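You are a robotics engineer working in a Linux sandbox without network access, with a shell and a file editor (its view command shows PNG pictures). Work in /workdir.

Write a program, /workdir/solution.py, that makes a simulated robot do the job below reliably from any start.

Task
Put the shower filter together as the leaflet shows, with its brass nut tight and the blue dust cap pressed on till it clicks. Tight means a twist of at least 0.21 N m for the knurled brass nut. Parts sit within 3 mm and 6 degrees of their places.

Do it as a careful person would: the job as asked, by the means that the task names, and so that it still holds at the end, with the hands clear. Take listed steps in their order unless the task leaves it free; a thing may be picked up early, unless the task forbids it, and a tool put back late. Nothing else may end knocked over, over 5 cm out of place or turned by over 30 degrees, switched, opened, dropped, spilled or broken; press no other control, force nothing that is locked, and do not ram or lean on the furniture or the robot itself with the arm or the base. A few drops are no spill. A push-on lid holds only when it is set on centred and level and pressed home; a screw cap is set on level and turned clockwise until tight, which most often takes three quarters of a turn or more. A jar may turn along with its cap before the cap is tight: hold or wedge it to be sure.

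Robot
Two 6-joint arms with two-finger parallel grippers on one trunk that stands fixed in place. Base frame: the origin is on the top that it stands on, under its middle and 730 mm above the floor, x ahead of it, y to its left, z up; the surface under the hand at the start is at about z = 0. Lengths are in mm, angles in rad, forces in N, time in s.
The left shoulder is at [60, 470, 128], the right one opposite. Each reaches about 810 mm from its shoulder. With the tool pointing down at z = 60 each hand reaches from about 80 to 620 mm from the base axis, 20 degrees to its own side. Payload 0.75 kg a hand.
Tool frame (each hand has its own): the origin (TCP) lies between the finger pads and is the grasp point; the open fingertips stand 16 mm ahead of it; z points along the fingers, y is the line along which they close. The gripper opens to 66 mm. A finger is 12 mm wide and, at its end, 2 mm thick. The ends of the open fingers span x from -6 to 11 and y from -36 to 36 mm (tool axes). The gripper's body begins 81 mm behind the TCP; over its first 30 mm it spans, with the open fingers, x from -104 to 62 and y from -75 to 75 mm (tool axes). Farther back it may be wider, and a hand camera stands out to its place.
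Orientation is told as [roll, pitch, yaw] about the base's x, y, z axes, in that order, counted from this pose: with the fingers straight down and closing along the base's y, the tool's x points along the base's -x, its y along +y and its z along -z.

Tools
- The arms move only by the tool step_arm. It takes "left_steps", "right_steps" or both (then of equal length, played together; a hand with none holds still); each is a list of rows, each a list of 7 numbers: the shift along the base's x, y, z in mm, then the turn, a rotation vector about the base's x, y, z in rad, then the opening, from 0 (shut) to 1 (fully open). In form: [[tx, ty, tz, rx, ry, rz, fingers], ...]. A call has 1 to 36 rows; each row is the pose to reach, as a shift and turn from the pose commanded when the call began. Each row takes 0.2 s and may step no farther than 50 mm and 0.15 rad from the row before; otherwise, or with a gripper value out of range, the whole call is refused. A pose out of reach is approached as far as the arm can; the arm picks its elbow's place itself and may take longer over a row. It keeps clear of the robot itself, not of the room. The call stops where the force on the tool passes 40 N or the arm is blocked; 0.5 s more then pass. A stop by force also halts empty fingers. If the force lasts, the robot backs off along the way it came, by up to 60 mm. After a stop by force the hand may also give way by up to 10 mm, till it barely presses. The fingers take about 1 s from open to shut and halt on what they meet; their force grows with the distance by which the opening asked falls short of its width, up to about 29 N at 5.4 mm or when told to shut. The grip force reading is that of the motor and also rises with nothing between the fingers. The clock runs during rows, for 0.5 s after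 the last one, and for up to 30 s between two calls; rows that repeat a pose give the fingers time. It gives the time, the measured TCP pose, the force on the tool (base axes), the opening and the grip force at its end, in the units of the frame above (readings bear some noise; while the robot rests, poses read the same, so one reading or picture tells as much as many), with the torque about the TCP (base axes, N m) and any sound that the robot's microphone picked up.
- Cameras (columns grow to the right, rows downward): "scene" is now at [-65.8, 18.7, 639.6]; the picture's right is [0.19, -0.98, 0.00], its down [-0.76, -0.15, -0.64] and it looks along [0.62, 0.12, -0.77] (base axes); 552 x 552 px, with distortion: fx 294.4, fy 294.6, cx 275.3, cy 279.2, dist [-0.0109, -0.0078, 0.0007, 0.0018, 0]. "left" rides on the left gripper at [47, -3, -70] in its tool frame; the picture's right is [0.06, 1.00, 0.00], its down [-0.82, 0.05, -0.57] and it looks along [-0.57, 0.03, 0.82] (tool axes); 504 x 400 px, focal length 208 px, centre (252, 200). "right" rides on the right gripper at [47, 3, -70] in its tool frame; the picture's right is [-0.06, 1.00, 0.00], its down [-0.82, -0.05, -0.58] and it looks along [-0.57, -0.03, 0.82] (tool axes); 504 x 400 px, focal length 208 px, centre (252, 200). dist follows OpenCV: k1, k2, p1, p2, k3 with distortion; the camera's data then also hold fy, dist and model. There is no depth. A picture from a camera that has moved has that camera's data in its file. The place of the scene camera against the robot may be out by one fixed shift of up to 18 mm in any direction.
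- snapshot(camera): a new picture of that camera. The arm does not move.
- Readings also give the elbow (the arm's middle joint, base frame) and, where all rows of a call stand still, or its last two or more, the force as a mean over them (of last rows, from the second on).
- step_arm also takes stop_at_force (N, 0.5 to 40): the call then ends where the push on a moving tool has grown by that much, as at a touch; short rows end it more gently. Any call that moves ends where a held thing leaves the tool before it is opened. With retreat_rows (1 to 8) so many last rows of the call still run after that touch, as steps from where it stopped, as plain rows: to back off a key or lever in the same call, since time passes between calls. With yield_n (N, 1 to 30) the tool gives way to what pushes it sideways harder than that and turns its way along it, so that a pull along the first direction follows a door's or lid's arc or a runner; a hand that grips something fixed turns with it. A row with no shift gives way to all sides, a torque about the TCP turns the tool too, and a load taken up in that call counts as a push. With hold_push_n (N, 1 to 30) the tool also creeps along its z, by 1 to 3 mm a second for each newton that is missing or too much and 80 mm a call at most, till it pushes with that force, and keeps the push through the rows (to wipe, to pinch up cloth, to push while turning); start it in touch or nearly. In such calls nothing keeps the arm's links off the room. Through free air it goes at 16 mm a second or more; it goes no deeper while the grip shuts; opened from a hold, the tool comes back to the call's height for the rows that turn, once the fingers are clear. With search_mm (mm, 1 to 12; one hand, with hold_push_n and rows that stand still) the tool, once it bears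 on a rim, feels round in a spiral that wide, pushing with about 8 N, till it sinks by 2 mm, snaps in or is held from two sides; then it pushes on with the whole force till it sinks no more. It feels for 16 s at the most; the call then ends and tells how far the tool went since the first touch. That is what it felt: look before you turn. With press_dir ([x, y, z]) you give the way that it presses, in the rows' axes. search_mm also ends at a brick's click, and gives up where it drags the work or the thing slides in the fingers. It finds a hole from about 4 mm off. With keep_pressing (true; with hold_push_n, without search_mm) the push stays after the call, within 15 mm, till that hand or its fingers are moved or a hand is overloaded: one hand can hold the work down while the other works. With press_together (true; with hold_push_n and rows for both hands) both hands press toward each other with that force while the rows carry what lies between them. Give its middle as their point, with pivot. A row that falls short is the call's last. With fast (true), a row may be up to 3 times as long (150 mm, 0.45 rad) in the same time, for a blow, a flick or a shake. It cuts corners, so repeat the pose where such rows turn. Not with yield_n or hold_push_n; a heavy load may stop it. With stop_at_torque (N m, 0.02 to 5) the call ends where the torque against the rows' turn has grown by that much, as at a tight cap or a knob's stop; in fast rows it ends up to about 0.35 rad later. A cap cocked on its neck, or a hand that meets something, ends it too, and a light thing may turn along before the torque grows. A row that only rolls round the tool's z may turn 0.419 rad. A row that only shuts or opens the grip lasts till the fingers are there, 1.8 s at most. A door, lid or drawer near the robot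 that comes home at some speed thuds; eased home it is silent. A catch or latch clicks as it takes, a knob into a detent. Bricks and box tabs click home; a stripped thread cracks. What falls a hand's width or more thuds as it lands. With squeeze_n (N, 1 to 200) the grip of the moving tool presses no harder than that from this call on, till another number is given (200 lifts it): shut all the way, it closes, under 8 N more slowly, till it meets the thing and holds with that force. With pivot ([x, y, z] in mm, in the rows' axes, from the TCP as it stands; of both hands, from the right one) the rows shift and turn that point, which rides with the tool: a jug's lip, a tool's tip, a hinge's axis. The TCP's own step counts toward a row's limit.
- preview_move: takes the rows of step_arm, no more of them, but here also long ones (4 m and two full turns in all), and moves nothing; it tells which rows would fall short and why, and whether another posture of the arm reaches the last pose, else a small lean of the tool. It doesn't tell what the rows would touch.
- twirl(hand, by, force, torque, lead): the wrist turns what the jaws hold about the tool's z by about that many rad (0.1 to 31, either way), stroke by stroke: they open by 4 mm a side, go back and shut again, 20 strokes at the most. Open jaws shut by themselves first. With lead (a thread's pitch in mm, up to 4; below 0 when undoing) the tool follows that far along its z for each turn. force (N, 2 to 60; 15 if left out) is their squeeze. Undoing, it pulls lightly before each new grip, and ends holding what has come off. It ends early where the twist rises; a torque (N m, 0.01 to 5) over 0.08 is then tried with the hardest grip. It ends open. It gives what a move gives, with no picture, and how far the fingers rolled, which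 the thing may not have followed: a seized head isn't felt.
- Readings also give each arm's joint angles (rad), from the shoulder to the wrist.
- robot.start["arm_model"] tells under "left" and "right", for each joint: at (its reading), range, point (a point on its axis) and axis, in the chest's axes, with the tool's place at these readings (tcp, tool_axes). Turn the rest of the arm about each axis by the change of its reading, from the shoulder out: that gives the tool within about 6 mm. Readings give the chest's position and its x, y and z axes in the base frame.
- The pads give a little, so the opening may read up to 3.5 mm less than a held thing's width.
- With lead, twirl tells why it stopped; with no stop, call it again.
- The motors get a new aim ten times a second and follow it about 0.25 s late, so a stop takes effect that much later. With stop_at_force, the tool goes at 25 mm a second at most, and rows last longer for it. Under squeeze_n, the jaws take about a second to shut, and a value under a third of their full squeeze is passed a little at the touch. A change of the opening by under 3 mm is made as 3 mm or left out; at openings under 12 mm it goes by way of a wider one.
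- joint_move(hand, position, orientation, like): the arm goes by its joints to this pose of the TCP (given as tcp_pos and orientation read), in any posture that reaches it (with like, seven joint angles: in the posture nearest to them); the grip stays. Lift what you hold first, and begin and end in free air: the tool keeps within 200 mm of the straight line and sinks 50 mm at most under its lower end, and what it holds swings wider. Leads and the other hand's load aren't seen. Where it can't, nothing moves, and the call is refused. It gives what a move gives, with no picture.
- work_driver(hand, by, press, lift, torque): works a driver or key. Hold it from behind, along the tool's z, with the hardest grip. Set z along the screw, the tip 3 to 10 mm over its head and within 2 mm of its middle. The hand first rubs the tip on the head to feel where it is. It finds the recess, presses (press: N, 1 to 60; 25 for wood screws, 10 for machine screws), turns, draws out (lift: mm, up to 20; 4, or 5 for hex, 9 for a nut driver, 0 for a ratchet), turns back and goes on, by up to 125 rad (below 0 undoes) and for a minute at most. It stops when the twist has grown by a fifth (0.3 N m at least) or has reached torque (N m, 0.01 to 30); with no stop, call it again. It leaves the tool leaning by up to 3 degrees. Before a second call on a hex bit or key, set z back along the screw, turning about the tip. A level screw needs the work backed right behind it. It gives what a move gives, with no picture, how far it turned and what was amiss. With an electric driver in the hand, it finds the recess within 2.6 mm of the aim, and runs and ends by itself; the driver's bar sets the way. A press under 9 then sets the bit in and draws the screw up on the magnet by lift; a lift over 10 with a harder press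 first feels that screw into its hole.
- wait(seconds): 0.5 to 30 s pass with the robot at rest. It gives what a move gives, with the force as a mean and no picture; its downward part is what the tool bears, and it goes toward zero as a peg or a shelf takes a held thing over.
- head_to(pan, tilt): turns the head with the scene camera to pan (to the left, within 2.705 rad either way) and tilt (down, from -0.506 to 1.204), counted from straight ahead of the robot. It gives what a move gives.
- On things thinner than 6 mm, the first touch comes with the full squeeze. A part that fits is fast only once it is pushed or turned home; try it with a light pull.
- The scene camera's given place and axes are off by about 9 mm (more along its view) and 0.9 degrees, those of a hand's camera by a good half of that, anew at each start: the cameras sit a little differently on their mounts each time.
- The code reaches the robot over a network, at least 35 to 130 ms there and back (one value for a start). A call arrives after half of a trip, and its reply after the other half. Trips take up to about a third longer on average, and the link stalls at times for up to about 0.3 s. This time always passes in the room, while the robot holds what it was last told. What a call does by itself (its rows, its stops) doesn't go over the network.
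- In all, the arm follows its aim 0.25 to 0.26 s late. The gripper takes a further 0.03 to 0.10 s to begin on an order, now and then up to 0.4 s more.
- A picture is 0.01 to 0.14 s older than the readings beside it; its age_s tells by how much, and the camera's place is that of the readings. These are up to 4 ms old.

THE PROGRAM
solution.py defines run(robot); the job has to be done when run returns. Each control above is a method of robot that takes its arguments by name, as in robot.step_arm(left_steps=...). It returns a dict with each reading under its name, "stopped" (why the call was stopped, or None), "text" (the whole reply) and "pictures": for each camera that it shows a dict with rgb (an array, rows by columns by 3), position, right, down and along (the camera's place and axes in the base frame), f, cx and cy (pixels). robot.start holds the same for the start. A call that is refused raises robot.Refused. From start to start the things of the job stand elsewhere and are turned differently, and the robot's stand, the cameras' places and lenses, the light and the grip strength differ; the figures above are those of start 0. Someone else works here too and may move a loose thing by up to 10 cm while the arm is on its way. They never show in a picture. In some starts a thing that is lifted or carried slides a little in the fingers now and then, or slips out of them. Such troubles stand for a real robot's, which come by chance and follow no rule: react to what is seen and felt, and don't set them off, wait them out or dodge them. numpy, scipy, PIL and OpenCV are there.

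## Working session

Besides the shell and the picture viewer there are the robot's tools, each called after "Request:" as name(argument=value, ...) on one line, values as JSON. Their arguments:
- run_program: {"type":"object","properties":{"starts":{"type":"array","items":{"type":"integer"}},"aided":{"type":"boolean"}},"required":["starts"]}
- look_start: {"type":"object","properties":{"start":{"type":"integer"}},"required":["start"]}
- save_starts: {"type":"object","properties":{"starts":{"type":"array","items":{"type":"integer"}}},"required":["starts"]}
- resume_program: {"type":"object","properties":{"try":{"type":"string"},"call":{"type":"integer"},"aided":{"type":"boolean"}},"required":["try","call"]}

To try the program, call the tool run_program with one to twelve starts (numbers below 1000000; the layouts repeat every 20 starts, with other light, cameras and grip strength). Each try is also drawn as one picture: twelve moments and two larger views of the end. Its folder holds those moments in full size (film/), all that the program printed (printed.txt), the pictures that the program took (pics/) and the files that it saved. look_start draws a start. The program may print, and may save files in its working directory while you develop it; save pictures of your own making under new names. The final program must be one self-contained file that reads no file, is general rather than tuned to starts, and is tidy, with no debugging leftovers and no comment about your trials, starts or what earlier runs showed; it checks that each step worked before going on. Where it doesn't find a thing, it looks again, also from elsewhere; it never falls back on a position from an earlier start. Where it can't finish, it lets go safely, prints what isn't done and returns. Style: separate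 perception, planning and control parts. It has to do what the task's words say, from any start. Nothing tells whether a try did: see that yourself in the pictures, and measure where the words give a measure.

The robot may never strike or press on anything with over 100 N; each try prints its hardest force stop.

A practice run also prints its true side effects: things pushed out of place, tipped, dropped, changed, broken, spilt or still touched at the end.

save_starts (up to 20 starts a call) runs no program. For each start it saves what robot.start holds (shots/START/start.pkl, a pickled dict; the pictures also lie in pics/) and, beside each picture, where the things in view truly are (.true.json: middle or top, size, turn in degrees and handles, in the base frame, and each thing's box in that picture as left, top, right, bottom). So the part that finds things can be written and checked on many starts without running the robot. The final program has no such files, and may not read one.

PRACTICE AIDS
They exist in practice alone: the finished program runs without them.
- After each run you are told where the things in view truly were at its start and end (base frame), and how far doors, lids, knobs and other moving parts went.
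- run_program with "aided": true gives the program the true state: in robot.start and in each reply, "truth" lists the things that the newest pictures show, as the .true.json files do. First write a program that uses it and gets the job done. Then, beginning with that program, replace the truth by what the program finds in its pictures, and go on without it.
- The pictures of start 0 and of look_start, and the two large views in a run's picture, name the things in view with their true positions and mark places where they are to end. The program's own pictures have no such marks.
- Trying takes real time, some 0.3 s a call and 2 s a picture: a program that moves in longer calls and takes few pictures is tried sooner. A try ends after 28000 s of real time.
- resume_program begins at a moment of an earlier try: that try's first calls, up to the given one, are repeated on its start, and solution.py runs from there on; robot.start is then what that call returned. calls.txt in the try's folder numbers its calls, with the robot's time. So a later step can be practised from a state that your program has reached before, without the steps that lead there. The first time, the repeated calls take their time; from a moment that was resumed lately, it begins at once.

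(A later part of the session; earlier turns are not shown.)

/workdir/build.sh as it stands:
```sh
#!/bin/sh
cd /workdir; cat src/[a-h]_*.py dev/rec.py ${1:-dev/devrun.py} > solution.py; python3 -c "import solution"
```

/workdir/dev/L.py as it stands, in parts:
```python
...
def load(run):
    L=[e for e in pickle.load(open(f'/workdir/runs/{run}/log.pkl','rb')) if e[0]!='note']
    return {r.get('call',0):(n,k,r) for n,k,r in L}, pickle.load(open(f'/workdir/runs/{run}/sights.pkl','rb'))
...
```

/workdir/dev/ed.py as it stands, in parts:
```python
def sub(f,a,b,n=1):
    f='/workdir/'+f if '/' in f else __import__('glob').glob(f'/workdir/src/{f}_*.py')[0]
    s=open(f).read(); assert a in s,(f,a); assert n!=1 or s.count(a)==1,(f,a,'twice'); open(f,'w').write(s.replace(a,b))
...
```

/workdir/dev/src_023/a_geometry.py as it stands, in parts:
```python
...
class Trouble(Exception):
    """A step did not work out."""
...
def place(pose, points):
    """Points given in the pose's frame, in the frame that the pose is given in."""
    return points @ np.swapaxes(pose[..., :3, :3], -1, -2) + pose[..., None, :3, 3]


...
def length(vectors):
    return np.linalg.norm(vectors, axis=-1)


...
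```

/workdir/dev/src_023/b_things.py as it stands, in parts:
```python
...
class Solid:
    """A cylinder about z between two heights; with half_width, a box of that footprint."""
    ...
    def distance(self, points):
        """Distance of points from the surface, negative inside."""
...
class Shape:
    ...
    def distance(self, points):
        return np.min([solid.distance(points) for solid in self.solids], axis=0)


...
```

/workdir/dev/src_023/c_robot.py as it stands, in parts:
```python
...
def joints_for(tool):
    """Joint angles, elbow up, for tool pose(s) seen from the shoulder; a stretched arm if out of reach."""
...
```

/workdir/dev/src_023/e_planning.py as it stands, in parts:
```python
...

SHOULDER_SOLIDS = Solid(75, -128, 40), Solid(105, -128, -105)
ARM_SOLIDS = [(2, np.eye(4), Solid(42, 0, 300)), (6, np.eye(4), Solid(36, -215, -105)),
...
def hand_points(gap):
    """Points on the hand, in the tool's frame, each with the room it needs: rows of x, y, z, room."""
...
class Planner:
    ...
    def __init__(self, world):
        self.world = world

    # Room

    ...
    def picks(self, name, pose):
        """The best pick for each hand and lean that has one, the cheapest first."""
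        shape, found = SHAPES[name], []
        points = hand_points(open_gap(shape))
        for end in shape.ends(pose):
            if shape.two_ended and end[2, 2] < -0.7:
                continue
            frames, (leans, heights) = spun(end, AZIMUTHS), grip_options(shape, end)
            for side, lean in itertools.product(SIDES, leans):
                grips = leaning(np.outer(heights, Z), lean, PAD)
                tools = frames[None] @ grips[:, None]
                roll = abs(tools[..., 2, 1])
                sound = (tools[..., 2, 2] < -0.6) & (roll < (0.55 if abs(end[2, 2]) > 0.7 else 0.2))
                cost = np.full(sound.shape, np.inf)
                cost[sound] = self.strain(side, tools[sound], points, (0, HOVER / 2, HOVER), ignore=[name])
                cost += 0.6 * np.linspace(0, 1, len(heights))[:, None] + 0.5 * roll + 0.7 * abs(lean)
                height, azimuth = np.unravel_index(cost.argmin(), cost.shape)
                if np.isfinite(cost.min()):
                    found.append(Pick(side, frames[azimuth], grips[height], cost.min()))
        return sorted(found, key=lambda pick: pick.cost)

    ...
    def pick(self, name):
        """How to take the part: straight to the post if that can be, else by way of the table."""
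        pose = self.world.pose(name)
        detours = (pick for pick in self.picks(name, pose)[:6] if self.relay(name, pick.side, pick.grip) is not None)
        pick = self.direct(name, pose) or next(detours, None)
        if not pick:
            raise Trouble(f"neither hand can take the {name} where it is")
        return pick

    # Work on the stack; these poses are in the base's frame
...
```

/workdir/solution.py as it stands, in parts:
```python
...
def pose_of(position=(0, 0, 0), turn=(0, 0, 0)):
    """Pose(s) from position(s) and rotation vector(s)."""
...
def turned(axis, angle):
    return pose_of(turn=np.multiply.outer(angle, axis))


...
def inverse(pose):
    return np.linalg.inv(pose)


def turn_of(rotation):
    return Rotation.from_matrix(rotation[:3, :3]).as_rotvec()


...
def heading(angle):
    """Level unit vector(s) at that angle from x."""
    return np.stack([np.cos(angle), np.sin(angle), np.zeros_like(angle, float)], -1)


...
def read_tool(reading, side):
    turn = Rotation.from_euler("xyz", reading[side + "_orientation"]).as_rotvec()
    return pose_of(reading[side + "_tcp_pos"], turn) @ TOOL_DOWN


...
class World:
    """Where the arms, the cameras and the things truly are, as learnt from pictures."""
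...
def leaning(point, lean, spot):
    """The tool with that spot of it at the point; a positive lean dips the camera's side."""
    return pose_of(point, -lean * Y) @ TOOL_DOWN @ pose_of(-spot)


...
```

```bash
cd /workdir; cat src/d_perception.py | head -330
```

```text
# ----------------------------------------------------------------------------------------
# Perception
# ----------------------------------------------------------------------------------------

class View:
    """One picture, freed of distortion, with maps of its edges and colours."""

    DIRECTIONS = 8

    def __init__(self, picture):
        self.rgb, self.focal = picture["rgb"], picture["f"]
        self.centre = np.array([picture["cx"], picture["cy"]]) - 0.5
        if "dist" in picture:
            lens = np.array([[self.focal, 0, self.centre[0]], [0, picture["fy"], self.centre[1]], [0, 0, 1]])
            square = lens.copy()
            square[1, 1] = self.focal
            self.rgb = cv2.undistort(self.rgb, lens, np.array(picture["dist"]), None, square)
        self.smooth = cv2.GaussianBlur(self.rgb.astype(np.float32), (0, 0), 0.6)
        self.size = np.array(self.rgb.shape[1::-1])
        self.free = np.full(self.rgb.shape[:2], -np.inf, np.float32)    # how far each pixel sees past the robot
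        self.free[4:-4, 4:-4] = np.inf
        self.likeness = {}

    def project(self, points):
        """Pixels of points given in the camera's frame; far outside for those behind it."""
        return points[..., :2] * (self.focal / np.maximum(points[..., 2:], 1e-3)) + self.centre

    def read(self, image, points, *layer):
        pixels = np.rint(np.clip(self.project(points), 0, self.size - 1)).astype(int)
        return image[(*layer, pixels[..., 1], pixels[..., 0])]

    def shows(self, points):
        return self.read(self.free, points) > points[..., 2]

    def cover(self, corners, margin=4):
        """Leaves out what the hull of these corners hides."""
        points = np.linspace(corners[:, None], corners[None], 8).reshape(-1, 3)
        points = points[points[:, 2] > 8]
        if len(points):
            hull = cv2.convexHull(np.rint(self.project(points)).astype(np.int32))
            mask = cv2.fillConvexPoly(np.zeros(self.free.shape, np.uint8), hull, 1)
            mask = cv2.polylines(mask, [hull], True, 1, 2 * margin + 1) > 0
            self.free[mask] = np.minimum(self.free[mask], points[:, 2].min())

    def uncover(self):
        self.free[self.free > 0] = np.inf

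    def table_colour(self, points):
        """Colour of the wood among these points of the table, or None if too little shows."""
        colours = np.log(self.read(self.smooth, points[self.shows(points)]) + 6)
        wood = colours[colours[:, 0] - colours[:, 2] > 0.2]
        return np.median(wood, axis=0) if len(wood) > 60 else None

    def develop(self, table):
        """Works out the maps, with the table's colour as the measure of light and cast."""
        red, green, blue = np.moveaxis(np.log(self.smooth + 6) - table.astype(np.float32), -1, 0)
        self.tones = np.stack([(red + green + blue) / 3, red - green, green - blue], -1)
        self.wood = self.density("table") + self.density("board")
        self.levels = self.smooth * np.float32(100 / np.exp(table.mean()))
        soft = cv2.GaussianBlur(self.levels, (0, 0), 0.7)
        across, down = (cv2.Sobel(soft, cv2.CV_32F, *order, scale=1 / 8) for order in ((1, 0), (0, 1)))
        xx, xy, yy = ((a * b).sum(-1) for a, b in ((across, across), (across, down), (down, down)))
        normals = heading(np.arange(self.DIRECTIONS) * np.pi / self.DIRECTIONS).astype(np.float32)
        steep = np.sqrt([abs(c * c * xx + 2 * c * s * xy + s * s * yy) for c, s, _ in normals])
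        self.edge = (steep - np.roll(steep, self.DIRECTIONS // 2, 0)) / (steep.max(0) + 5) * (self.free > 0)

    def density(self, colour):
        return sum(np.exp(-0.5 * (((self.tones - np.float32(mean)) / np.float32(spread)) ** 2).sum(-1))
                   / np.float32(np.prod(spread)) for mean, spread in COLOURS[colour])

    def like(self, colour, points):
        """For each point, the chance that it shows, and in that colour rather than as wood."""
        if colour not in self.likeness:
            own = self.density(colour)
            rest = self.density("table") if colour == "board" else self.wood
            self.likeness[colour] = np.stack([own / (own + rest + 5), self.free], -1)
        chance, free = np.moveaxis(self.read(self.likeness[colour], points), -1, 0)
        return chance * (free > points[..., 2])

    def nearest_edges(self, pixels, normals, reach):
        """How far along each normal the most fitting edge lies, in pixels, and its strength."""
        steps = np.arange(-reach - 1, reach + 1.01, 0.5)
        profile = 0
        for aside in (-1, 0, 1):
            at = (pixels + aside * normals[:, ::-1] * [1, -1])[:, None] + steps[:, None] * normals[:, None]
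            profile = profile + cv2.remap(self.levels, at.astype(np.float32), None, cv2.INTER_CUBIC) / 3
        slope = length(profile[:, 2:] - profile[:, :-2])
        before, here, after, steps = slope[:, :-2], slope[:, 1:-1], slope[:, 2:], steps[2:-2]
        merit = ((here >= before) & (here >= after)) * np.sqrt(here) * np.exp(-1.4 * (steps / reach) ** 2)
        best = np.arange(len(pixels)), merit.argmax(1)
        bend = np.minimum(before[best] - 2 * here[best] + after[best], -1e-6)
        found = merit[best] > 0
        return steps[best[1]] + found * 0.25 * (before[best] - after[best]) / bend, found * here[best]


class Match:
    """One guess at a shape's pose, seen from the camera, and how well the picture bears it out."""

    def __init__(self, expected, covariance, unlikely=0.0, premise=None):
        self.expected, self.covariance, self.unlikely, self.premise = expected, covariance, unlikely, premise
        self.pose, self.spread = expected, 1.3 * np.linalg.cholesky(covariance)
        self.score = 0.0        # edges and colour together
        self.colour = 0.0       # share of the shape that shows its colour
        self.support = 0.0      # share of its edges that lie on edges of the picture
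        self.information = None

    def pin(self, middle, slack):
        """Confines the search to within slack of the line of sight to the shape's middle."""
        ray = unit(inverse(self.pose @ middle)[:3, 3])
        across = (np.eye(3) - np.outer(ray, ray)) @ adjoint(inverse(middle))[:3] / slack
        self.spread = np.linalg.cholesky(np.linalg.inv(np.linalg.inv(self.covariance) + across.T @ across))

    @property
    def surprise(self):
        """Distance from the expected pose, in sigmas."""
        motion = motion_between(self.expected, self.pose)
        return np.sqrt(motion @ np.linalg.solve(self.covariance, motion))

    @property
    def worth(self):
        return self.score + 0.5 * self.support - 0.01 * self.surprise ** 2 - self.unlikely


class Matcher:
    """Finds the pose of one shape in one picture.

    Others and riders, (pose, shape) each, may hide it; the riders' poses are in its own frame.
    """

    def __init__(self, view, shape, others=(), riders=()):
        self.view, self.shape, self.others, self.riders = view, shape, others, riders

    def visible(self, points, pose):
        """Which of the shape's own points show when it has that pose."""
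        points = place(pose, points)
        seen = self.view.shows(points)
        for where, shape in [*self.others, *((pose @ seat, shape) for seat, shape in self.riders)]:
            back = inverse(where)
            seen &= ~shape.hides(place(back, points), back[:3, 3], 1.0)
        return seen

    def edges(self, pose):
        pixel = length((pose @ self.shape.middle)[:3, 3]) / self.view.focal
        return self.shape.edges(inverse(pose)[:3, 3], pixel)

    def shares_in_view(self, pose):
        """The shares of the shape's edges and of its body that show."""
        edges = self.visible(self.edges(pose)[0], pose)
        return edges.sum() / max(len(edges), 1), self.visible(self.shape.inner, pose).mean()

    def outline(self, pose):
        """The edge points that show at this pose, and their normals in the picture."""
        points, directions = self.edges(pose)
        seen = self.visible(points, pose)
        points, directions = points[seen], directions[seen]
        run = self.view.project(place(pose, points + 0.01 * directions)) - self.view.project(place(pose, points))
        return points, unit(run[:, ::-1] * [1, -1])

    def colour_scores(self, poses, inner, outer):
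        inside, outside = (self.view.like(self.shape.colour, place(poses, cloud)).sum(-1) / max(len(cloud), 8)
                           for cloud in (inner, outer))
        return inside, inside - outside

    def bore_score(self, pose, tries):
        """For a shape that is open at the bottom alone: is the end in view dark inside as it should be?"""
        eye = inverse(pose @ self.shape.middle)[:3, 3]
        ring = heading(np.arange(8) * np.pi / 4)
        inside, wall = (self.view.read(self.view.tones[..., 0],
                                       place(tries, ring * radius + (eye[2] > 0) * self.shape.height * Z)).mean(-1)
                        for radius in (0.4 * self.shape.bore, (self.shape.bore + self.shape.radius) / 2))
        facing = np.clip(2.5 * unit(eye)[2], -1, 1)
        return -0.3 * np.clip(facing * (wall - inside - 0.22) / 0.15, 0, 1)

    def rate(self, match, tries):
        """Moves the match to the best of the tried poses, all of them close to it."""
        pose = match.pose
        points, normals = self.outline(pose)
        layer = np.rint(np.arctan2(normals[:, 1], normals[:, 0]) / np.pi * View.DIRECTIONS).astype(int)
        thin = slice(None, None, len(points) // 120 + 1)
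        edges = self.view.read(self.view.edge, place(tries, points[thin]), layer[thin] % View.DIRECTIONS)
        clouds = (cloud[self.visible(cloud, pose)] for cloud in (self.shape.inner, self.shape.outer))
        inside, contrast = self.colour_scores(tries, *clouds)
        scores = edges.sum(-1) / max(edges.shape[-1], 12) + 0.5 * contrast
        if self.shape.bore:
            scores += self.bore_score(pose, tries)
        best = scores.argmax()
        match.pose, match.score, match.colour = tries[best], scores[best], inside[best]

    def refine(self, match):
        """Fits the edges to a fraction of a pixel, weighed against what was expected."""
        prior = np.linalg.inv(match.covariance)
        for reach in (3, 3, 2, 2, 2, 2):
            points, normals = self.outline(match.pose)
            if len(points) < 8:
                match.score = match.support = 0.0
                return
            seen = place(match.pose, points)
            pixels = self.view.project(seen)
            offsets, strength = self.view.nearest_edges(pixels, normals, reach)
            pull = np.c_[normals, -(normals * seen[:, :2]).sum(1) / seen[:, 2]] * self.view.focal / seen[:, 2:]
            pull = pull @ match.pose[:3, :3]
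            swelling = np.sign((normals * (pixels - pixels.mean(0))).sum(1))
            effect = np.c_[pull, np.cross(points, pull), swelling]
            weights = np.clip(strength / 8, 0, 1) ** 2 / (1 + (offsets / (0.25 * reach)) ** 2) ** 2
            weights *= min(1, 30 / len(points)) / 0.35 ** 2
            normal, moment = (effect.T * weights) @ effect, effect.T @ (weights * offsets)
            coupling = normal[:6, 6] / (normal[6, 6] + 1 / 0.25 ** 2)
            match.information = normal[:6, :6] - np.outer(coupling, normal[6, :6])
            moment = moment[:6] - coupling * moment[6] - prior @ motion_between(match.expected, match.pose)
            match.pose = match.pose @ moved(np.linalg.solve(match.information + prior, moment))
        match.support = np.mean(np.clip(strength / 5, 0, 1) * np.exp(-(offsets / 1.0) ** 2))
        self.rate(match, match.pose[None])

    def best(self, matches):
        """Searches at random round each match, ever narrower and dropping the worst, then refines."""
        matches = list(matches)
        for stage in range(6):
            count = 1200 if stage == 0 and len(matches) < 4 else 300
            for match in matches:
                motions = RANDOM.normal(size=(count, 6)) @ match.spread.T * 0.6 ** stage
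                motions[0] = 0
                self.rate(match, match.pose @ moved(motions))
            matches.sort(key=lambda match: -match.worth)
            del matches[max(4, len(matches) // 2):]
        for match in matches:
            self.refine(match)
        return max(matches, key=lambda match: match.worth)


class Belief:
    """A tree of poses with one joint Gaussian over their errors: a Kalman filter.

    An entry is a pose in its parent's frame, or the offsets of an arm's six joints.
    """

    def __init__(self):
        self.covariance = np.zeros((0, 0))
        self.slots, self.values, self.parents, self.joints = {}, {}, {}, {}

    def declare(self, key, value, sigma, parent=None, about=np.eye(4)):
        """Starts an entry anew; sigma is in its own axes, for turns about the given frame."""
        if key not in self.slots:
            self.slots[key] = slice(len(self.covariance), len(self.covariance) + 6)
            self.covariance = np.pad(self.covariance, (0, 6))
        self.values[key], self.parents[key] = value, parent
        self.forget(key, 0, sigma, about)

    def forget(self, key, kept, sigma, about=np.eye(4)):
        """Scales an entry's error by kept and adds a new, independent one."""
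        slot, root = self.slots[key], adjoint(about) * sigma
        self.covariance[slot] *= kept
        self.covariance[:, slot] *= kept
        self.covariance[slot, slot] += root @ root.T

    def chain(self, key):
        """The entry's pose in the base frame, and how all the errors move it."""
        if key is None:
            return np.eye(4), np.zeros((6, len(self.covariance)))
        pose, effect = self.chain(self.parents[key])
        if key in self.joints:
            tool, motions = joint_motions(self.joints[key] + self.values[key])
            effect[:, self.slots[key]] += adjoint(pose) @ motions
            return pose @ tool, effect
        pose = pose @ self.values[key]
        effect[:, self.slots[key]] += adjoint(pose)
        return pose, effect

    def pose(self, key):
        return self.chain(key)[0]

    def relative(self, observer, key, error):
        """The entry as the observer should see it: pose, effect of the errors, covariance."""
        (eye, eye_effect), (pose, effect) = self.chain(observer), self.chain(key)
        effect = adjoint(inverse(pose)) @ (effect - eye_effect)
        return inverse(eye) @ pose, effect, effect @ self.covariance @ effect.T + np.diag(error) ** 2

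    def correct(self, observer, key, error, seen, information):
        """Takes in a fit that has already been weighed against the expected pose."""
        expected, effect, covariance = self.relative(observer, key, error)
        gain = self.covariance @ effect.T @ np.linalg.inv(covariance)
        change = gain @ motion_between(expected, seen)
        gained = covariance - np.linalg.inv(np.linalg.inv(covariance) + information)
        self.covariance -= gain @ gained @ gain.T
        self.covariance = (self.covariance + self.covariance.T) / 2
        for entry, slot in self.slots.items():
            value = self.values[entry]
            self.values[entry] = value + change[slot] if entry in self.joints else value @ moved(change[slot])


PLAY = np.array([0.35, 0.35, 0.35, 0.0012, 0.0012, 0.0012])


def table_grid(step):
    """Places on the table where things may stand."""
    return box_corners(np.arange(20, 680, step), np.arange(-640, 641, step), [0])


FLAT = [30, 30, 0.3, 0.002, 0.002, 0.1]
PROPPED = [30, 30, 2, 0.07, 0.07, 0.2]
LOOSE = [30, 30, 3, 0.15, 0.15, 0.2]
JOLTED = [1.5, 1.5, 0, 0, 0, 0.03]
SHOVED = [7, 7, 0.3, 0.003, 0.003, 0.15]
GRIPPED = np.array([2, 1.2, 2, 0.04, 0.08, 0.04])
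SLID = [4, 0.5, 4, 0.03, 0.25, 0.03]
THREADED = [0.5, 0.5, 4, 0.015, 0.015, 0]
COCKED = [2.5, 2.5, 3, 0.2, 0.2, 0]


def upright_poses(shape):
    """The shape standing on the origin: on its foot and, if that differs, on its head."""
    return [np.eye(4)] + [pose_of(shape.height * Z, np.pi * X)] * (not shape.two_ended)


def lying_poses(shape):
    hinges = heading(np.arange(6 if shape.two_ended else 12) * np.pi / 6)
    return list(pose_of((shape.radius + 3) * Z, np.pi / 2 * hinges) @ inverse(shape.middle))


def propped(shape, outside, outward):
    """The shape with one side on a board, its centre that far outside the board's edge."""
    tilts = np.linspace(np.arcsin(BOARD_HEIGHT / 2 / shape.radius), 0.7, 40)
    reached = BOARD_HEIGHT / np.tan(tilts) - shape.radius * np.cos(tilts) + shape.height / 2 * np.sin(tilts)
    tilt = tilts[np.argmin(abs(reached - outside) + 10 * tilts)]
    return pose_of(shape.radius * np.sin(tilt) * Z, tilt * np.cross(Z, outward))


def usual_poses(name):
    """Poses at the origin that between them cover the thing's look from afar."""
```

```bash
cd /workdir; cat > dev/exp5.py <<'EOF'

def run(robot):
    import pickle
    out=[]
    side='left'
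    world=World(robot)
    sh=world.shoulders[side]
    r0=robot.step_arm(left_steps=[[0,0,0,0,0,0,1]]*2)
    aim=read_tool(r0,side)
    for az in (0.0,-1.2):
      for z in (15,50,90,140):
        for lean in (0,0.35):
          for yaw in np.arange(-2.5,2.6,0.5):
            if az and (lean or z!=50): continue
            rs=np.arange(290,85,-6.0)
            tools=[pose_of(sh[:3,3]*[1,1,0]+r*heading(az)+z*Z)@turned(Z,az+yaw)@leaning(0*Z,lean,0*Z) for r in rs]
            rows=[[*map(float,(t-aim)[:3,3]),*map(float,turn_of(t@inverse(aim))),0.9] for t in tools]
            try:
                rep=robot.preview_move(left_steps=rows)
                out.append((az,z,lean,yaw,rs,tools,rep.get('text') if isinstance(rep,dict) else rep))
                if len(out)<2: print(rep)
            except robot.Refused as e:
                out.append((az,z,lean,yaw,rs,tools,'REFUSED '+str(e)))
    pickle.dump(out,open('prev.pkl','wb'))
EOF
cat src/[a-h]_*.py dev/exp5.py > solution.py; python3 -c "import solution"
```

```text
(no output)
```

Request:
run_program(starts=[10], aided=true)

```text
start 10: the program ran to its end; ended at 11 s after 100 calls; force stops 0; side effects: none; picture: runs/024_start10/film.png
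truly, at the start (base frame, mm): filter base middle [243.0, 132.0, 83.0], turned 4.0 degrees; sieve disc middle [263.0, 319.0, 13.0], turned -147.0 degrees; white felt cartridge middle [328.0, 226.0, 16.0], turned 151.0 degrees; black carbon cartridge middle [224.0, 458.0, 12.0], turned -29.0 degrees; orange mineral cartridge middle [409.0, 284.0, 12.0], turned 83.0 degrees; clear filter sleeve middle [231.0, -113.0, 55.0], turned 83.0 degrees; chrome filter top middle [410.0, -188.0, 15.0], turned 106.0 degrees; knurled brass nut middle [345.0, -147.0, 14.0], turned -30.0 degrees; blue dust cap middle [175.0, -198.0, 8.0], turned -12.0 degrees; cartridge board middle [285.0, 340.0, 4.0], turned -90.0 degrees; housing board middle [303.0, -183.0, 4.0], turned -88.0 degrees; shower filter leaflet middle [557.0, 131.0, 133.0], turned -90.0 degrees
truly, at the end (base frame, mm): filter base middle [243.0, 132.0, 83.0], turned 4.0 degrees; sieve disc middle [263.0, 319.0, 13.0], turned -147.0 degrees; white felt cartridge middle [328.0, 226.0, 16.0], turned 151.0 degrees; black carbon cartridge middle [224.0, 458.0, 12.0], turned -29.0 degrees; orange mineral cartridge middle [409.0, 284.0, 12.0], turned 83.0 degrees; clear filter sleeve middle [231.0, -113.0, 55.0], turned 83.0 degrees; chrome filter top middle [410.0, -188.0, 15.0], turned 106.0 degrees; knurled brass nut middle [345.0, -147.0, 14.0], turned -30.0 degrees; blue dust cap middle [175.0, -198.0, 8.0], turned -12.0 degrees; cartridge board middle [285.0, 340.0, 4.0], turned -90.0 degrees; housing board middle [303.0, -183.0, 4.0], turned -88.0 degrees; shower filter leaflet middle [557.0, 131.0, 133.0], turned -90.0 degrees
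{'stopped': None, 'text': "left hand would fall short: row 22, 23, 24, 25, 26, 27, 28, 29, 30, 31, 32, 33, 34, 35 (row 22: the arm would meet the robot's body; short by 5.0 mm and 0.0 rad; no clear posture reaches the last pose from here)", 'left hand would fall short': "row 22, 23, 24, 25, 26, 27, 28, 29, 30, 31, 32, 33, 34, 35 (row 22: the arm would meet the robot's body; short by 5.0 mm and 0.0 rad; no clear posture reaches the last pose from here)", 'truth': [{'name': 'filter base', 'centre': [243.0, 132.0, 83.0], 'size': [94.0, 88.0, 166.0], 'yaw': 4.0, 'tilt': 0, 'foot_top_z': [0.0, 166.0]}, {'name': 'sieve disc', 'centre': [263.0, 319.0, 13.0], 'size': [44.0, 44.0, 10.0], 'yaw': -147.0, 'tilt': 0, 'foot_top_z': [8.0, 18.0]}, {'name': 'white felt cartridge', 'centre': [328.0, 226.0, 16.0], 'size': [43.0, 43.0, 24.0], 'yaw': 151.0, 'tilt': 12, 'foot_top_z': [-2.0, 34.0]}, {'name': 'black carbon cartridge', 'centre': [224.0, 458.0, 12.0], 'size': [43.0, 43.0, 24.0], 'yaw': -29.0, 'tilt': 0, 'foot_top_z': [0.0, 24.0]}, {'name': 'orange mineral cartridge', 'centre': [409.0, 284.0, 12.0], 'size': [43.0, 43.0, 24.0], 'yaw': 83.0, 'tilt': 0, 'foot_top_z': [0.0, 24.0]}, {'name': 'clear filter sleeve', 'centre': [231.0, -113.0, 55.0], 'size': [56.0, 56.0, 94.0], 'yaw': 83.0, 'tilt': 0, 'foot_top_z': [8.0, 102.0]}, {'name': 'chrome filter top', 'centre': [410.0, -188.0, 15.0], 'size': [58.0, 58.0, 19.0], 'yaw': 106.0, 'tilt': 15, 'foot_top_z': [-3.0, 33.0]}, {'name': 'knurled brass nut', 'centre': [345.0, -147.0, 14.0], 'size': [30.0, 29.0, 12.0], 'yaw': -30.0, 'tilt': 0, 'foot_top_z': [8.0, 20.0]}, {'name': 'blue dust cap', 'centre': [175.0, -198.0, 8.0], 'size': [20.0, 20.0, 15.0], 'yaw': -12.0, 'tilt': 0, 'foot_top_z': [0.0, 15.0]}, {'name': 'cartridge board', 'centre': [285.0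, 340.0, 4.0], 'size': [190.0, 190.0, 8.0], 'yaw': -90.0, 'tilt': 0, 'foot_top_z': [0.0, 8.0]}, {'name': 'housing board', 'centre': [303.0, -183.0, 4.0], 'size': [190.0, 190.0, 8.0], 'yaw': -88.0, 'tilt': 0, 'foot_top_z': [0.0, 8.0]}, {'name': 'shower filter leaflet', 'centre': [557.0, 131.0, 133.0], 'size': [420.0, 193.0, 265.0], 'yaw': -90.0, 'tilt': 0, 'foot_top_z': [0.0, 265.0]}], 'pictures': {}}
```

```bash
cd /workdir/dev; OMP_NUM_THREADS=1 python3 -c "
from L import *
import re
out=pickle.load(open('../runs/024_start10/prev.pkl','rb'))
w=world('023_start10',sorted(load('023_start10')[1])[0])
sh=w.shoulders['left']
pts=hand_points(60)
for az,z,lean,yaw,rs,tools,t in out:
    m=re.search(r'\(row (\d+): ([^;]*);',t)
    if not m: print(az,z,lean,yaw,t[:80]);continue
    k=int(m.group(1))-1; T=tools[k]
    P=place(inverse(sh)@T,pts[:,:3])
    d=SHOULDER_SOLIDS[0].distance(P)-pts[:,3]; d2=SHOULDER_SOLIDS[1].distance(P)-pts[:,3]
    j=joints_for(inverse(sh)@T)
    print(az,z,lean,yaw,'r',rs[k],m.group(2)[:28][-10:],'d',round(d.min()),pts[d.argmin(),:3].round(),round(d2.min()),j[[1,2,4]])
" | awk '{print}' | cut -c1-110
```

```text
Traceback (most recent call last):
  File "<string>", line 5, in <module>
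    w=world('023_start10',sorted(load('023_start10')[1])[0])
  File "/workdir/dev/L.py", line 13, in world
    return S._load(zlib.decompress(load(run)[1][call][k][6 if after else 5]),_R)
           ^^^^^^^
AttributeError: module 'solution' has no attribute '_load'
```

```bash
cd /workdir; ./build.sh; cd dev; OMP_NUM_THREADS=1 python3 -c "
from L import *
import re
out=pickle.load(open('../runs/024_start10/prev.pkl','rb'))
w=world('023_start10',sorted(load('023_start10')[1])[0])
sh=w.shoulders['left']
pts=hand_points(60)
row={}
for az,z,lean,yaw,rs,tools,t in out:
    m=re.search(r'\(row (\d+): ([^;]*);',t)
    if not m: row.setdefault((az,z,lean),[]).append('-');continue
    k=int(m.group(1))-1; T=tools[k]
    P=place(inverse(sh)@T,pts[:,:3])
    d=np.minimum(SHOULDER_SOLIDS[0].distance(P),SHOULDER_SOLIDS[1].distance(P))-pts[:,3]
    j=joints_for(inverse(sh)@T)
    row.setdefault((az,z,lean),[]).append(f'{rs[k]:.0f}{m.group(2)[-2:]}/{d.min():.0f}/{j[2]:.2f}')
for k,v in row.items(): print(k,*v)
"
```

```text
(0.0, 15, 0) 164dy/4/2.72 164dy/10/2.72 170dy/16/2.70 170dy/19/2.70 158dy/21/2.73 134dy/-10/2.80 158dy/21/2.73 170dy/19/2.70 164dy/10/2.72 164dy/10/2.72 164dy/4/2.72
(0.0, 15, 0.35) 146dy/8/2.60 164dy/17/2.61 182dy/27/2.65 182dy/14/2.76 188dy/32/2.83 194dy/27/2.85 182dy/29/2.85 188dy/20/2.74 182dy/27/2.65 158dy/11/2.63 146dy/8/2.60
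(0.0, 50, 0) 152dy/-6/2.68 158dy/4/2.67 164dy/10/2.65 158dy/8/2.67 146dy/11/2.70 122dy/-22/2.76 146dy/11/2.70 164dy/14/2.65 158dy/4/2.67 158dy/4/2.67 152dy/-6/2.68
(0.0, 50, 0.35) 140dy/8/2.57 158dy/23/2.58 164dy/10/2.65 170dy/2/2.73 158dy/6/2.84 140dy/-27/2.90 164dy/12/2.82 170dy/2/2.73 164dy/10/2.65 152dy/17/2.59 140dy/8/2.57
(0.0, 90, 0) 134dy/5/2.63 140dy/-4/2.62 140dy/-1/2.62 140dy/-1/2.62 128dy/-7/2.64 116dy/-22/2.67 134dy/-1/2.63 140dy/-1/2.62 140dy/-1/2.62 134dy/-10/2.63 128dy/-1/2.64
(0.0, 90, 0.35) 134dy/23/2.51 140dy/6/2.55 140dy/-6/2.62 140dy/-12/2.70 128dy/-21/2.78 116dy/-44/2.81 134dy/-16/2.77 140dy/-12/2.70 140dy/-6/2.62 140dy/6/2.55 134dy/23/2.51
(0.0, 140, 0) - - - - - - - - - - -
(0.0, 140, 0.35) - - - - 86dy/-18/2.65 - 86dy/-18/2.65 98dy/-22/2.61 92dy/-26/2.57 - -
(-1.2, 50, 0) 290r)/122/2.25 290r)/135/2.25 158dy/4/2.67 152dy/2/2.68 140dy/5/2.72 122dy/-22/2.76 146dy/11/2.70 158dy/8/2.67 158dy/4/2.67 152dy/-2/2.68 146dy/-11/2.70
```

```bash
cd /workdir/dev; OMP_NUM_THREADS=1 python3 -c "
from L import *
import re
out=pickle.load(open('../runs/024_start10/prev.pkl','rb'))
w=world('023_start10',sorted(load('023_start10')[1])[0])
sh=w.shoulders['left']
pts=hand_points(60)
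Ps=[];keys=[]
for az,z,lean,yaw,rs,tools,t in out:
    m=re.search(r'\(row (\d+): ([^;]*);',t)
    if not m or 'body' not in m.group(2): continue
    k=int(m.group(1))-1; Ps.append(place(inverse(sh)@tools[k],pts[:,:3]));keys.append((az,z,lean))
Ps=np.array(Ps)
res=[]
for zc in range(-130,-20,10):
  for z0 in (-128,):
    zz=np.clip(Ps[...,2],min(z0,zc),zc)
    d=(np.sqrt(Ps[...,0]**2+Ps[...,1]**2+(Ps[...,2]-zz)**2)-pts[:,3]).min(1)
    print(zc,d.mean().round(),d.std().round(1),d.min().round(),d.max().round())
for R1,top1,R2,top2 in [(85,40,105,-40),(85,40,100,-20),(88,40,108,-30)]:
    d=(np.minimum(Solid(R1,-128,top1).distance(Ps),Solid(R2,-128,top2).distance(Ps))-pts[:,3]).min(1)
    print(R1,R2,top2,[(k[1:],int(d[[q==k for q in keys]].min()),int(d[[q==k for q in keys]].max())) for k in dict.fromkeys(keys)])
"; cat reach.py; python3 - <<'EOF'
import json,glob,numpy as np
for n in range(20):
    f=glob.glob(f'/workdir/shots/{n}/pics/*scene.true.json')
    if not f: print(n,'none');continue
    T=json.load(open(f[0]))
    T=T if isinstance(T,list) else T.get('things',T)
    o=[]
    for t in T:
        c=np.array(t['centre'][:2]) if 'centre' in t else None
        if c is None or 'board' in t['name']: continue
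        d=min(np.hypot(c[0]-60,c[1]-470),np.hypot(c[0]-60,c[1]+470))
        if d<215:o.append((t['name'],round(d)))
    print(n,o)
EOF
```

```text
-130 129.0 7.2 106.0 145.0
-120 124.0 6.9 98.0 137.0
-110 119.0 6.9 90.0 129.0
-100 114.0 7.2 82.0 124.0
-90 109.0 7.7 75.0 120.0
-80 105.0 8.3 68.0 116.0
-70 101.0 9.0 62.0 113.0
-60 97.0 10.0 57.0 111.0
-50 93.0 10.9 53.0 110.0
-40 89.0 11.7 50.0 110.0
-30 86.0 12.7 44.0 110.0
85 105 -40 [((15, 0), -20, 2), ((15, 0.35), -7, 5), ((50, 0), -32, 1), ((50, 0.35), -36, 1), ((90, 0), -22, -5), ((90, 0.35), -43, 4), ((140, 0.35), -31, -26), ((50, 0), -32, 0)]
85 100 -20 [((15, 0), -35, -2), ((15, 0.35), -11, 10), ((50, 0), -32, 0), ((50, 0.35), -36, 2), ((90, 0), -22, -5), ((90, 0.35), -43, 4), ((140, 0.35), -31, -26), ((50, 0), -32, -1)]
88 108 -30 [((15, 0), -27, -6), ((15, 0.35), -17, 2), ((50, 0), -35, -1), ((50, 0.35), -39, -1), ((90, 0), -23, -8), ((90, 0.35), -43, 0), ((140, 0.35), -33, -26), ((50, 0), -35, -2)]
import sys,pickle,json,time; sys.path.insert(0,'/workdir');sys.path.insert(0,'/workdir/dev')
from solution import *
TN={'filter base':BASE,'sieve disc':SIEVE,'white felt cartridge':WHITE,'black carbon cartridge':BLACK,'orange mineral cartridge':ORANGE,'clear filter sleeve':SLEEVE,'chrome filter top':TOP,'knurled brass nut':NUT,'blue dust cap':CAP,'shower filter leaflet':LEAFLET,'housing board':BOARDS[0],'cartridge board':BOARDS[1]}
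class Fake:
    def __init__(s,start): s.start=start
def world_of(n):
    S=pickle.load(open(f'/workdir/shots/{n}/start.pkl','rb'));w=World(Fake(S));T={}
    for c in('scene','left','right'):
        T.update({TN[t['name']]:t for t in json.load(open(f'/workdir/shots/{n}/pics/000_{c}.true.json'))['things']})
    for k in SHAPES:
        if k not in T: continue
        t=T[k];c=np.array(t['centre']);yaw=np.radians(t['yaw']);sh=SHAPES[k]
        if k==LEAFLET: P=pose_of(c*[1,1,0]-96*heading(yaw+np.pi/2),(yaw+np.pi/2)*Z)@usual_poses(k)[4]
        elif not sh.round: P=pose_of(c*[1,1,0],yaw*Z)
        else:
            out,way=w.nearest_step(c);P=pose_of(c,np.radians(t['tilt'])*(np.cross(Z,way) if t['tilt']<80 else X))@pose_of(-sh.height/2*Z)
        w.put(k,P,FLAT);w.studied.add(k)
    p=Planner(w)
    for h in SIDES: w.belief.joints[h,'joints']=p.parking(h)
    return w,p
if __name__=='__main__':
  for n in map(int,sys.argv[1:]):
    w,p=world_of(n);o=[];t0=time.time()
    for k in SEATS:
        if k not in w.located: o.append(k[:3]+' ?');continue
        try:
            d=p.pick(k);c=p.seating(k,d.side,d.grip)[1]
            o.append(f"{k[:3]} {d.side[0]}{np.degrees(np.arctan2(d.grip[0,2],-d.grip[2,2])):3.0f} {d.cost:.1f}+{c:.1f}")
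        except Trouble: o.append(k[:3]+' -------')
        w.put(k,w.pose(BASE)@pose_of(SEATS[k]*Z),FLAT,BASE);w.stack.append(k)
        if k==NUT:
            try:
                t=p.turning();h=other_side(t);tool,gap=p.holding(h);w.belief.joints[h,'joints']=w.joints_at(h,w.pose(BASE)@tool)
                o.append(f"T{t[0]} gap {gap} {np.round(p.stroke(t),1)}");w.belief.joints[h,'joints']=p.parking(h)
            except Trouble as e: o.append(str(e))
    s,t=p.pressing();o.append(f"P{s[0]}{np.degrees(np.arccos(-t[2,2])):.0f}")
    print(n,'|'.join(o),round(time.time()-t0),flush=True)
0 []
1 []
2 []
3 [('black carbon cartridge', 167), ('blue dust cap', 137)]
4 [('black carbon cartridge', 214)]
5 [('sieve disc', 199)]
6 [('black carbon cartridge', 207)]
7 [('blue dust cap', 150)]
8 [('black carbon cartridge', 170), ('knurled brass nut', 204), ('blue dust cap', 128)]
9 [('sieve disc', 207), ('black carbon cartridge', 207)]
10 [('black carbon cartridge', 164)]
11 []
12 [('white felt cartridge', 150)]
13 [('black carbon cartridge', 170)]
14 [('black carbon cartridge', 201)]
15 [('black carbon cartridge', 204), ('blue dust cap', 215)]
16 []
17 []
18 [('black carbon cartridge', 175)]
19 [('black carbon cartridge', 172)]
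```

```bash
cd /workdir/dev; cat ed.py; python3 - <<'EOF'
from ed import *
sub('e','SHOULDER_SOLIDS = Solid(75, -128, 40), Solid(105, -128, -105)','SHOULDER_SOLIDS = Solid(88, -128, 40), Solid(108, -128, -30)')
sub('e','''        self.world = world

    # Room''','''        self.world, self.tried = world, []

    # Room''')
sub('e','''                height, azimuth = np.unravel_index''','''                for tried in self.tried:
                    cost += (length((tools - tried)[..., :3, 3]) < 20) & ((tools * tried)[..., :3, :3].sum((2, 3)) > 2.8)
                height, azimuth = np.unravel_index''')
sub('e','''        """How to take the part: straight to the post if that can be, else by way of the table."""''','''        """How to take the part: straight to the post if that can be, and rather not as tried before."""''')
sub('e','''            raise Trouble(f"neither hand can take the {name} where it is")
''','''            raise Trouble(f"neither hand can take the {name} where it is")
        self.tried.append(pick.tool)
''')
EOF
cd ..; ./build.sh; cd dev; export OMP_NUM_THREADS=1; (python3 reach.py 3 7 8 10 12 > /tmp/r1.txt &  python3 reach.py 13 18 19 5 9 > /tmp/r2.txt; wait); cat /tmp/r1.txt /tmp/r2.txt
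```

```text
def sub(f,a,b,n=1):
    f='/workdir/'+f if '/' in f else __import__('glob').glob(f'/workdir/src/{f}_*.py')[0]
    s=open(f).read(); assert a in s,(f,a); assert n!=1 or s.count(a)==1,(f,a,'twice'); open(f,'w').write(s.replace(a,b))
def cut(f,a,b,new):
    """replace from the start of a up to (not including) b"""
    f='/workdir/'+f if '/' in f else __import__('glob').glob(f'/workdir/src/{f}_*.py')[0]
    s=open(f).read(); i=s.index(a); j=s.index(b,i+1) if b else len(s); open(f,'w').write(s[:i]+new+s[j:])
3 sie l  0 0.5+0.0|whi l  0 0.0+0.0|bla l-15 0.2+0.1|ora l  0 0.0+0.0|cle r 12 0.2+0.0|chr r  0 0.1+0.0|bra r  0 0.4+0.0|Tr gap 58 [-1.2  2.3]|blu r-32 0.7+0.1|Pr0 6
7 sie l 22 1.0+0.0|whi r  0 0.1+0.0|bla l 22 0.4+0.0|ora l 22 0.3+0.0|cle r 12 0.2+0.0|chr r  0 0.2+0.0|bra r  0 0.4+0.0|Tr gap 58 [-2.3  2.3]|blu r-32 0.7+0.1|Pr0 6
8 sie l  0 0.5+0.0|whi l  0 0.0+0.0|bla l-15 0.3+0.1|ora l  0 0.1+0.0|cle r 22 0.4+0.0|chr r  0 0.2+0.0|bra r  0 0.4+0.0|Tl gap 58 [-2.3  2.3]|blu r-32 0.7+0.1|Pl0 5
10 sie l  0 0.5+0.0|whi l  0 0.1+0.0|bla l-15 0.6+0.0|ora l  0 0.1+0.0|cle l 22 0.3+0.0|chr r 32 0.5+0.0|bra r 32 1.0+0.0|Tl gap 58 [-2.3  2.3]|blu r-32 0.7+0.2|Pl0 5
12 sie l  0 0.5+0.0|whi l-32 1.0+0.1|bla l  0 0.0+0.0|ora l  0 0.1+0.0|cle l  0 0.0+0.1|chr l 32 0.7+0.0|bra r 32 1.0+0.1|Tl gap 58 [-2.3  2.3]|blu r 32 0.9+0.1|Pl0 5
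13 sie l  0 0.3+0.0|whi l  0 0.0+0.0|bla l-15 0.2+0.0|ora l  0 0.0+0.0|cle l 22 0.3+0.0|chr r 22 0.5+0.0|bra r 22 0.8+0.0|Tl gap 58 [-2.3  2.3]|blu r 22 0.7+0.0|Pl0 7
18 sie l  0 0.5+0.0|whi l  0 0.0+0.0|bla l  0 0.1+0.0|ora l  0 0.0+0.0|cle r 22 0.3+0.0|chr r 12 0.4+0.0|bra r 12 0.5+0.0|Tl gap 58 [-2.3  2.3]|blu r-137 2.1+inf|Pl0 6
19 sie l  0 0.5+0.0|whi l  0 0.0+0.0|bla l  0 0.3+0.0|ora l  0 0.0+0.0|cle r 22 0.3+0.0|chr r 12 0.2+0.0|bra r 12 0.5+0.0|Tl gap 58 [-2.3  2.3]|blu r 12 0.4+0.0|Pl0 6
5 sie l  0 0.2+0.0|whi l  0 0.0+0.0|bla l  0 0.0+0.0|ora l  0 0.0+0.0|cle r 44 0.7+0.0|chr r 32 0.4+0.0|bra r 32 1.0+0.0|Tl gap 58 [-2.3  2.3]|blu r 32 0.9+0.0|Pl0 6
9 sie l  0 0.5+0.0|whi l  0 0.0+0.0|bla l  0 0.0+0.0|ora l  0 0.0+0.0|cle r 12 0.2+0.0|chr r  0 0.2+0.0|bra r  0 0.5+0.0|Tl gap 58 [-2.3  2.3]|blu r  0 0.3+0.0|Pr0 6
```

```bash
cd /workdir; for s in 1 17 18 4; do echo "== $s"; awk '/> tighten/{f=1} /> press_cap/{f=0} f' runs/023_start$s/trace.txt | grep -v '> grip_nut\|slack\|> hold' | cut -c1-130 | tail -12; done
```

```text
== 1
[502]    grip_nut 0.7 5.3 28.8 28.1 0.01
[514]    grip_nut 0.7 4.3 28.8 28.2 0.04
[526]    grip_nut 0.7 2.8 28.8 27.3 0.06
[538]    grip_nut 0.7 0.0 28.4 27.9 0.14 0.20
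[550]    grip_nut 2.5 0.3 28.4 28.1 0.17
[553] TROUBLE the brass nut doesn't show where it should be
[555] > tighten
[566]    press 18 [9.1, 3.0, 20.5] 
[578]    grip_nut 0.7 0.5 28.8 27.9 0.10 0.07 0.08 0.07 0.08 0.06 0.07 0.12 0.05 0.06 0.07 0.07 0.07 0.04 0.07 0.03 0.06 0.07 0.07
[606]    grip_nut 0.7 0.0 28.8 28.2 0.09 0.08 0.04 0.06 0.06 0.11 0.20
[623]    grip_nut 2.5 0.0 28.1 27.9
[624] TROUBLE the left arm was stopped (stopped in row 9 (left hand): the torque grew by the amount asked; the commanded pose is n
== 17
[504]    press 18 [4.2, 4.0, 20.7] 
[515]    grip_nut 0.7 10.7 28.4 33.3 0.06
[525]    grip_nut 0.7 9.5 28.4 33.4 0.08
[533]    grip_nut 0.7 8.3 28.8 32.8 0.12
[545]    grip_nut 0.7 6.9 28.8 32.5 0.10
[557]    grip_nut 0.7 5.2 27.7 32.4 0.05
[569]    grip_nut 0.7 4.2 28.8 33.0 0.07
[578]    grip_nut 0.7 3.3 28.8 32.8 0.12
[590]    grip_nut 0.7 1.9 28.8 33.4 0.07 0.03 0.03 0.03 0.00 0.00 0.00 0.00 0.07 0.04 0.01 0.06 0.07 0.06 0.07 0.07 0.03 0.05 0.12
[620]    grip_nut 0.7 0.3 27.7 33.4 0.07 0.04 0.01 0.01 0.02 0.19
[636]    grip_nut 2.5 0.5 27.7 33.0
[637] TROUBLE the left arm was stopped (stopped in row 10 (left hand): the torque grew by the amount asked; the commanded pose is 
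== 18
[398]    grip_nut 0.7 9.4 28.5 33.2 0.04
[406]    grip_nut 0.7 7.1 28.9 33.2 0.05
[418]    grip_nut 2.5 7.1 28.9 33.0 0.07
[426]    grip_nut 0.7 7.1 28.1 32.8 0.01
[433]    grip_nut 0.7 4.3 28.9 33.2 0.11
[440]    grip_nut 0.7 3.7 28.9 33.2 0.05
[447]    grip_nut 0.7 2.7 27.7 33.2 0.05
[456]    grip_nut 0.7 1.6 28.9 32.8 0.03 0.06 0.05 0.03 0.04 0.07 0.04 0.05 0.05 0.05 0.03 0.03 0.04 -0.04 0.08 0.04 0.09 0.09 0.0
[486]    grip_nut 0.7 0.7 28.9 32.9 0.11 0.04 0.07 0.07 -0.02 0.06 0.06 0.02 0.06 0.00 0.00 0.05 -0.03 0.01 0.07 0.09 0.09 0.06 0.
[513]    grip_nut 0.7 0.0 28.5 33.1 -0.05 -0.03 0.03 0.06 0.12 0.14
[529]    grip_nut 2.5 1.2 27.7 33.1
[530] TROUBLE the left arm was stopped (stopped in row 7 (left hand): the torque grew by the amount asked; the commanded pose is n
== 4
[729] > tighten
[737]    press 18 [8.1, 6.7, 20.8] 
[750]    grip_nut 0.7 2.7 28.0 23.7 0.06
[759]    grip_nut 0.7 1.3 28.8 23.5 0.03 0.06 0.04 0.09 0.05 0.07 0.03 0.06 0.03 0.06 0.02 0.05 0.08 0.13 0.07 0.07
[785]    grip_nut 2.5 0.5 28.0 23.8 0.10
[797]    grip_nut 0.7 0.6 28.8 24.4 0.04 0.10 0.04 0.08 0.06 0.06 0.23
[814]    grip_nut 2.5 0.0 29.2 24.3 0.11
[826]    grip_nut 0.7 1.0 28.8 24.0 0.31
[837]    grip_nut 2.5 0.0 28.0 24.1 0.32
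[845]    grip_nut 2.5 0.0 29.2 24.1 0.16
[856]    grip_nut 2.5 0.0 28.0 24.2
[857] TROUBLE the left arm was stopped (stopped in row 5 (left hand): the torque grew by the amount asked; the commanded pose is n
```

```bash
cd /workdir/dev; cat > nut.py <<'EOF'
import sys,pickle,numpy as np,re
def table(run,last=14):
    L=[e for e in pickle.load(open(f'/workdir/runs/{run}/log.pkl','rb')) if e[0]!='note']
    rows=[];prev=None;cum=0
    for n,kw,r in L:
        T={t['name']:t for t in r.get('truth',[])}
        rel=None
        if 'knurled brass nut' in T and 'filter base' in T:
            rel=T['knurled brass nut']['yaw']-T['filter base']['yaw'];z=T['knurled brass nut']['centre'][2];by=T['filter base']['yaw']
        if n=='step_arm' and 'stop_at_torque' in kw:
            s='left' if 'left_steps' in kw else 'right'
            dq=r[s+'_joint angles'][-1]-q[s]
            rows.append(f"{r['call']} lim {kw['stop_at_torque']:.2f} dq {np.degrees(dq):5.1f} gap {r[s+'_finger_gap']} tw {r[s+'_torque'][2]:.2f}{'!' if r['stopped'] else ' '}"+(f" rel {rel%360:.0f} z {z} base {by}" if rel is not None else ''))
        if 'left_joint angles' in r: q={s:r[s+'_joint angles'][-1] for s in('left','right')}
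        if rel is not None: fin=(rel%360,z,by)
    print('==',run);print('\n'.join(rows[-last:]));print('final',fin)
for r in sys.argv[2:]: table(r,int(sys.argv[1]))
EOF
python3 nut.py 8 023_start1 023_start17 023_start18 023_start7 023_start2 023_start12
```

```text
== 023_start1
607 lim 0.17 dq -13.8 gap 28.8 tw 0.09  rel 35 z 148.0 base -129.0
608 lim 0.17 dq -14.0 gap 28.8 tw 0.08  rel 22 z 148.0 base -129.0
609 lim 0.17 dq -14.1 gap 28.8 tw 0.04  rel 8 z 148.0 base -129.0
610 lim 0.17 dq -14.0 gap 28.8 tw 0.06  rel 354 z 148.0 base -129.0
611 lim 0.17 dq -14.0 gap 28.8 tw 0.06  rel 340 z 148.0 base -129.0
612 lim 0.17 dq -13.8 gap 29.2 tw 0.11  rel 327 z 148.0 base -129.0
613 lim 0.17 dq -14.0 gap 28.1 tw 0.20  rel 323 z 148.0 base -129.0
624 lim 0.28 dq -14.3 gap 28.1 tw -0.02! rel 310 z 148.0 base -129.0
final (310.0, 148.0, -129.0)
== 023_start17
609 lim 0.17 dq -13.6 gap 29.2 tw 0.12  rel 112 z 148.0 base 150.0
621 lim 0.17 dq -13.7 gap 27.7 tw 0.07  rel 99 z 148.0 base 150.0
622 lim 0.17 dq -13.8 gap 27.7 tw 0.04  rel 85 z 148.0 base 150.0
623 lim 0.17 dq -13.8 gap 27.7 tw 0.01  rel 71 z 148.0 base 150.0
624 lim 0.17 dq -14.2 gap 28.1 tw 0.01  rel 57 z 148.0 base 150.0
625 lim 0.17 dq -14.0 gap 28.1 tw 0.02  rel 43 z 148.0 base 150.0
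626 lim 0.17 dq -13.5 gap 28.1 tw 0.19  rel 29 z 148.0 base 150.0
637 lim 0.28 dq -16.8 gap 27.7 tw -0.08! rel 14 z 148.0 base 150.0
final (14.0, 148.0, 150.0)
== 023_start18
505 lim 0.17 dq -14.4 gap 28.5 tw 0.08  rel 235 z 148.0 base -145.0
514 lim 0.17 dq -14.2 gap 28.5 tw -0.05  rel 224 z 148.0 base -145.0
515 lim 0.17 dq -14.0 gap 28.5 tw -0.03  rel 210 z 148.0 base -145.0
516 lim 0.17 dq -13.8 gap 28.5 tw 0.03  rel 197 z 148.0 base -145.0
517 lim 0.17 dq -14.5 gap 28.5 tw 0.06  rel 183 z 148.0 base -145.0
518 lim 0.17 dq -13.9 gap 28.5 tw 0.12  rel 170 z 148.0 base -145.0
519 lim 0.17 dq -13.8 gap 27.7 tw 0.14  rel 163 z 148.0 base -145.0
530 lim 0.28 dq -11.0 gap 27.7 tw -0.11! rel 154 z 148.0 base -145.0
final (154.0, 148.0, -145.0)
== 023_start7
596 lim 0.17 dq  13.6 gap 27.8 tw 0.08  rel 33 z 148.0 base -13.0
597 lim 0.17 dq  14.2 gap 27.8 tw 0.06  rel 19 z 148.0 base -13.0
598 lim 0.17 dq  13.6 gap 27.8 tw 0.07  rel 5 z 148.0 base -13.0
599 lim 0.17 dq  14.0 gap 27.8 tw 0.06  rel 351 z 148.0 base -13.0
600 lim 0.17 dq  14.0 gap 27.8 tw 0.09  rel 337 z 148.0 base -13.0
601 lim 0.17 dq  13.3 gap 27.8 tw 0.16  rel 324 z 148.0 base -13.0
602 lim 0.17 dq  12.9 gap 27.8 tw 0.42  rel 313 z 148.0 base -13.0
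613 lim 0.28 dq   4.0 gap 28.1 tw -0.05! rel 309 z 148.0 base -13.0
final (309.0, 148.0, -15.0)
== 023_start2
580 lim 0.17 dq -13.8 gap 29.1 tw 0.05  rel 103 z 148.0 base 102.0
581 lim 0.17 dq -13.8 gap 29.1 tw 0.08  rel 89 z 148.0 base 102.0
582 lim 0.17 dq -14.3 gap 29.1 tw 0.03  rel 75 z 148.0 base 102.0
583 lim 0.17 dq -13.4 gap 29.1 tw 0.23  rel 62 z 148.0 base 102.0
592 lim 0.28 dq -18.7 gap 27.8 tw 0.26  rel 58 z 148.0 base 102.0
603 lim 0.28 dq -18.2 gap 28.1 tw 0.55  rel 43 z 148.0 base 102.0
614 lim 0.28 dq -19.6 gap 28.9 tw 0.16  rel 43 z 148.0 base 101.0
625 lim 0.28 dq -13.8 gap 27.8 tw -0.10! rel 43 z 148.0 base 101.0
final (43.0, 148.0, 101.0)
== 023_start12
550 lim 0.17 dq -13.8 gap 27.8 tw 0.18  rel 5 z 148.0 base 79.0
558 lim 0.28 dq -18.4 gap 27.8 tw 0.43  rel 350 z 148.0 base 78.0
565 lim 0.28 dq -18.7 gap 29.0 tw 0.34  rel 341 z 148.0 base 78.0
576 lim 0.28 dq -19.7 gap 28.0 tw 0.07  rel 341 z 148.0 base 78.0
588 lim 0.17 dq -13.7 gap 28.6 tw 0.10  rel 341 z 148.0 base 78.0
589 lim 0.17 dq -12.2 gap 28.3 tw 0.52  rel 340 z 148.0 base 78.0
600 lim 0.28 dq -19.4 gap 29.0 tw 0.13  rel 340 z 148.0 base 78.0
607 lim 0.28 dq -12.0 gap 27.8 tw -0.20! rel 340 z 148.0 base 78.0
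final (340.0, 148.0, 78.0)
```

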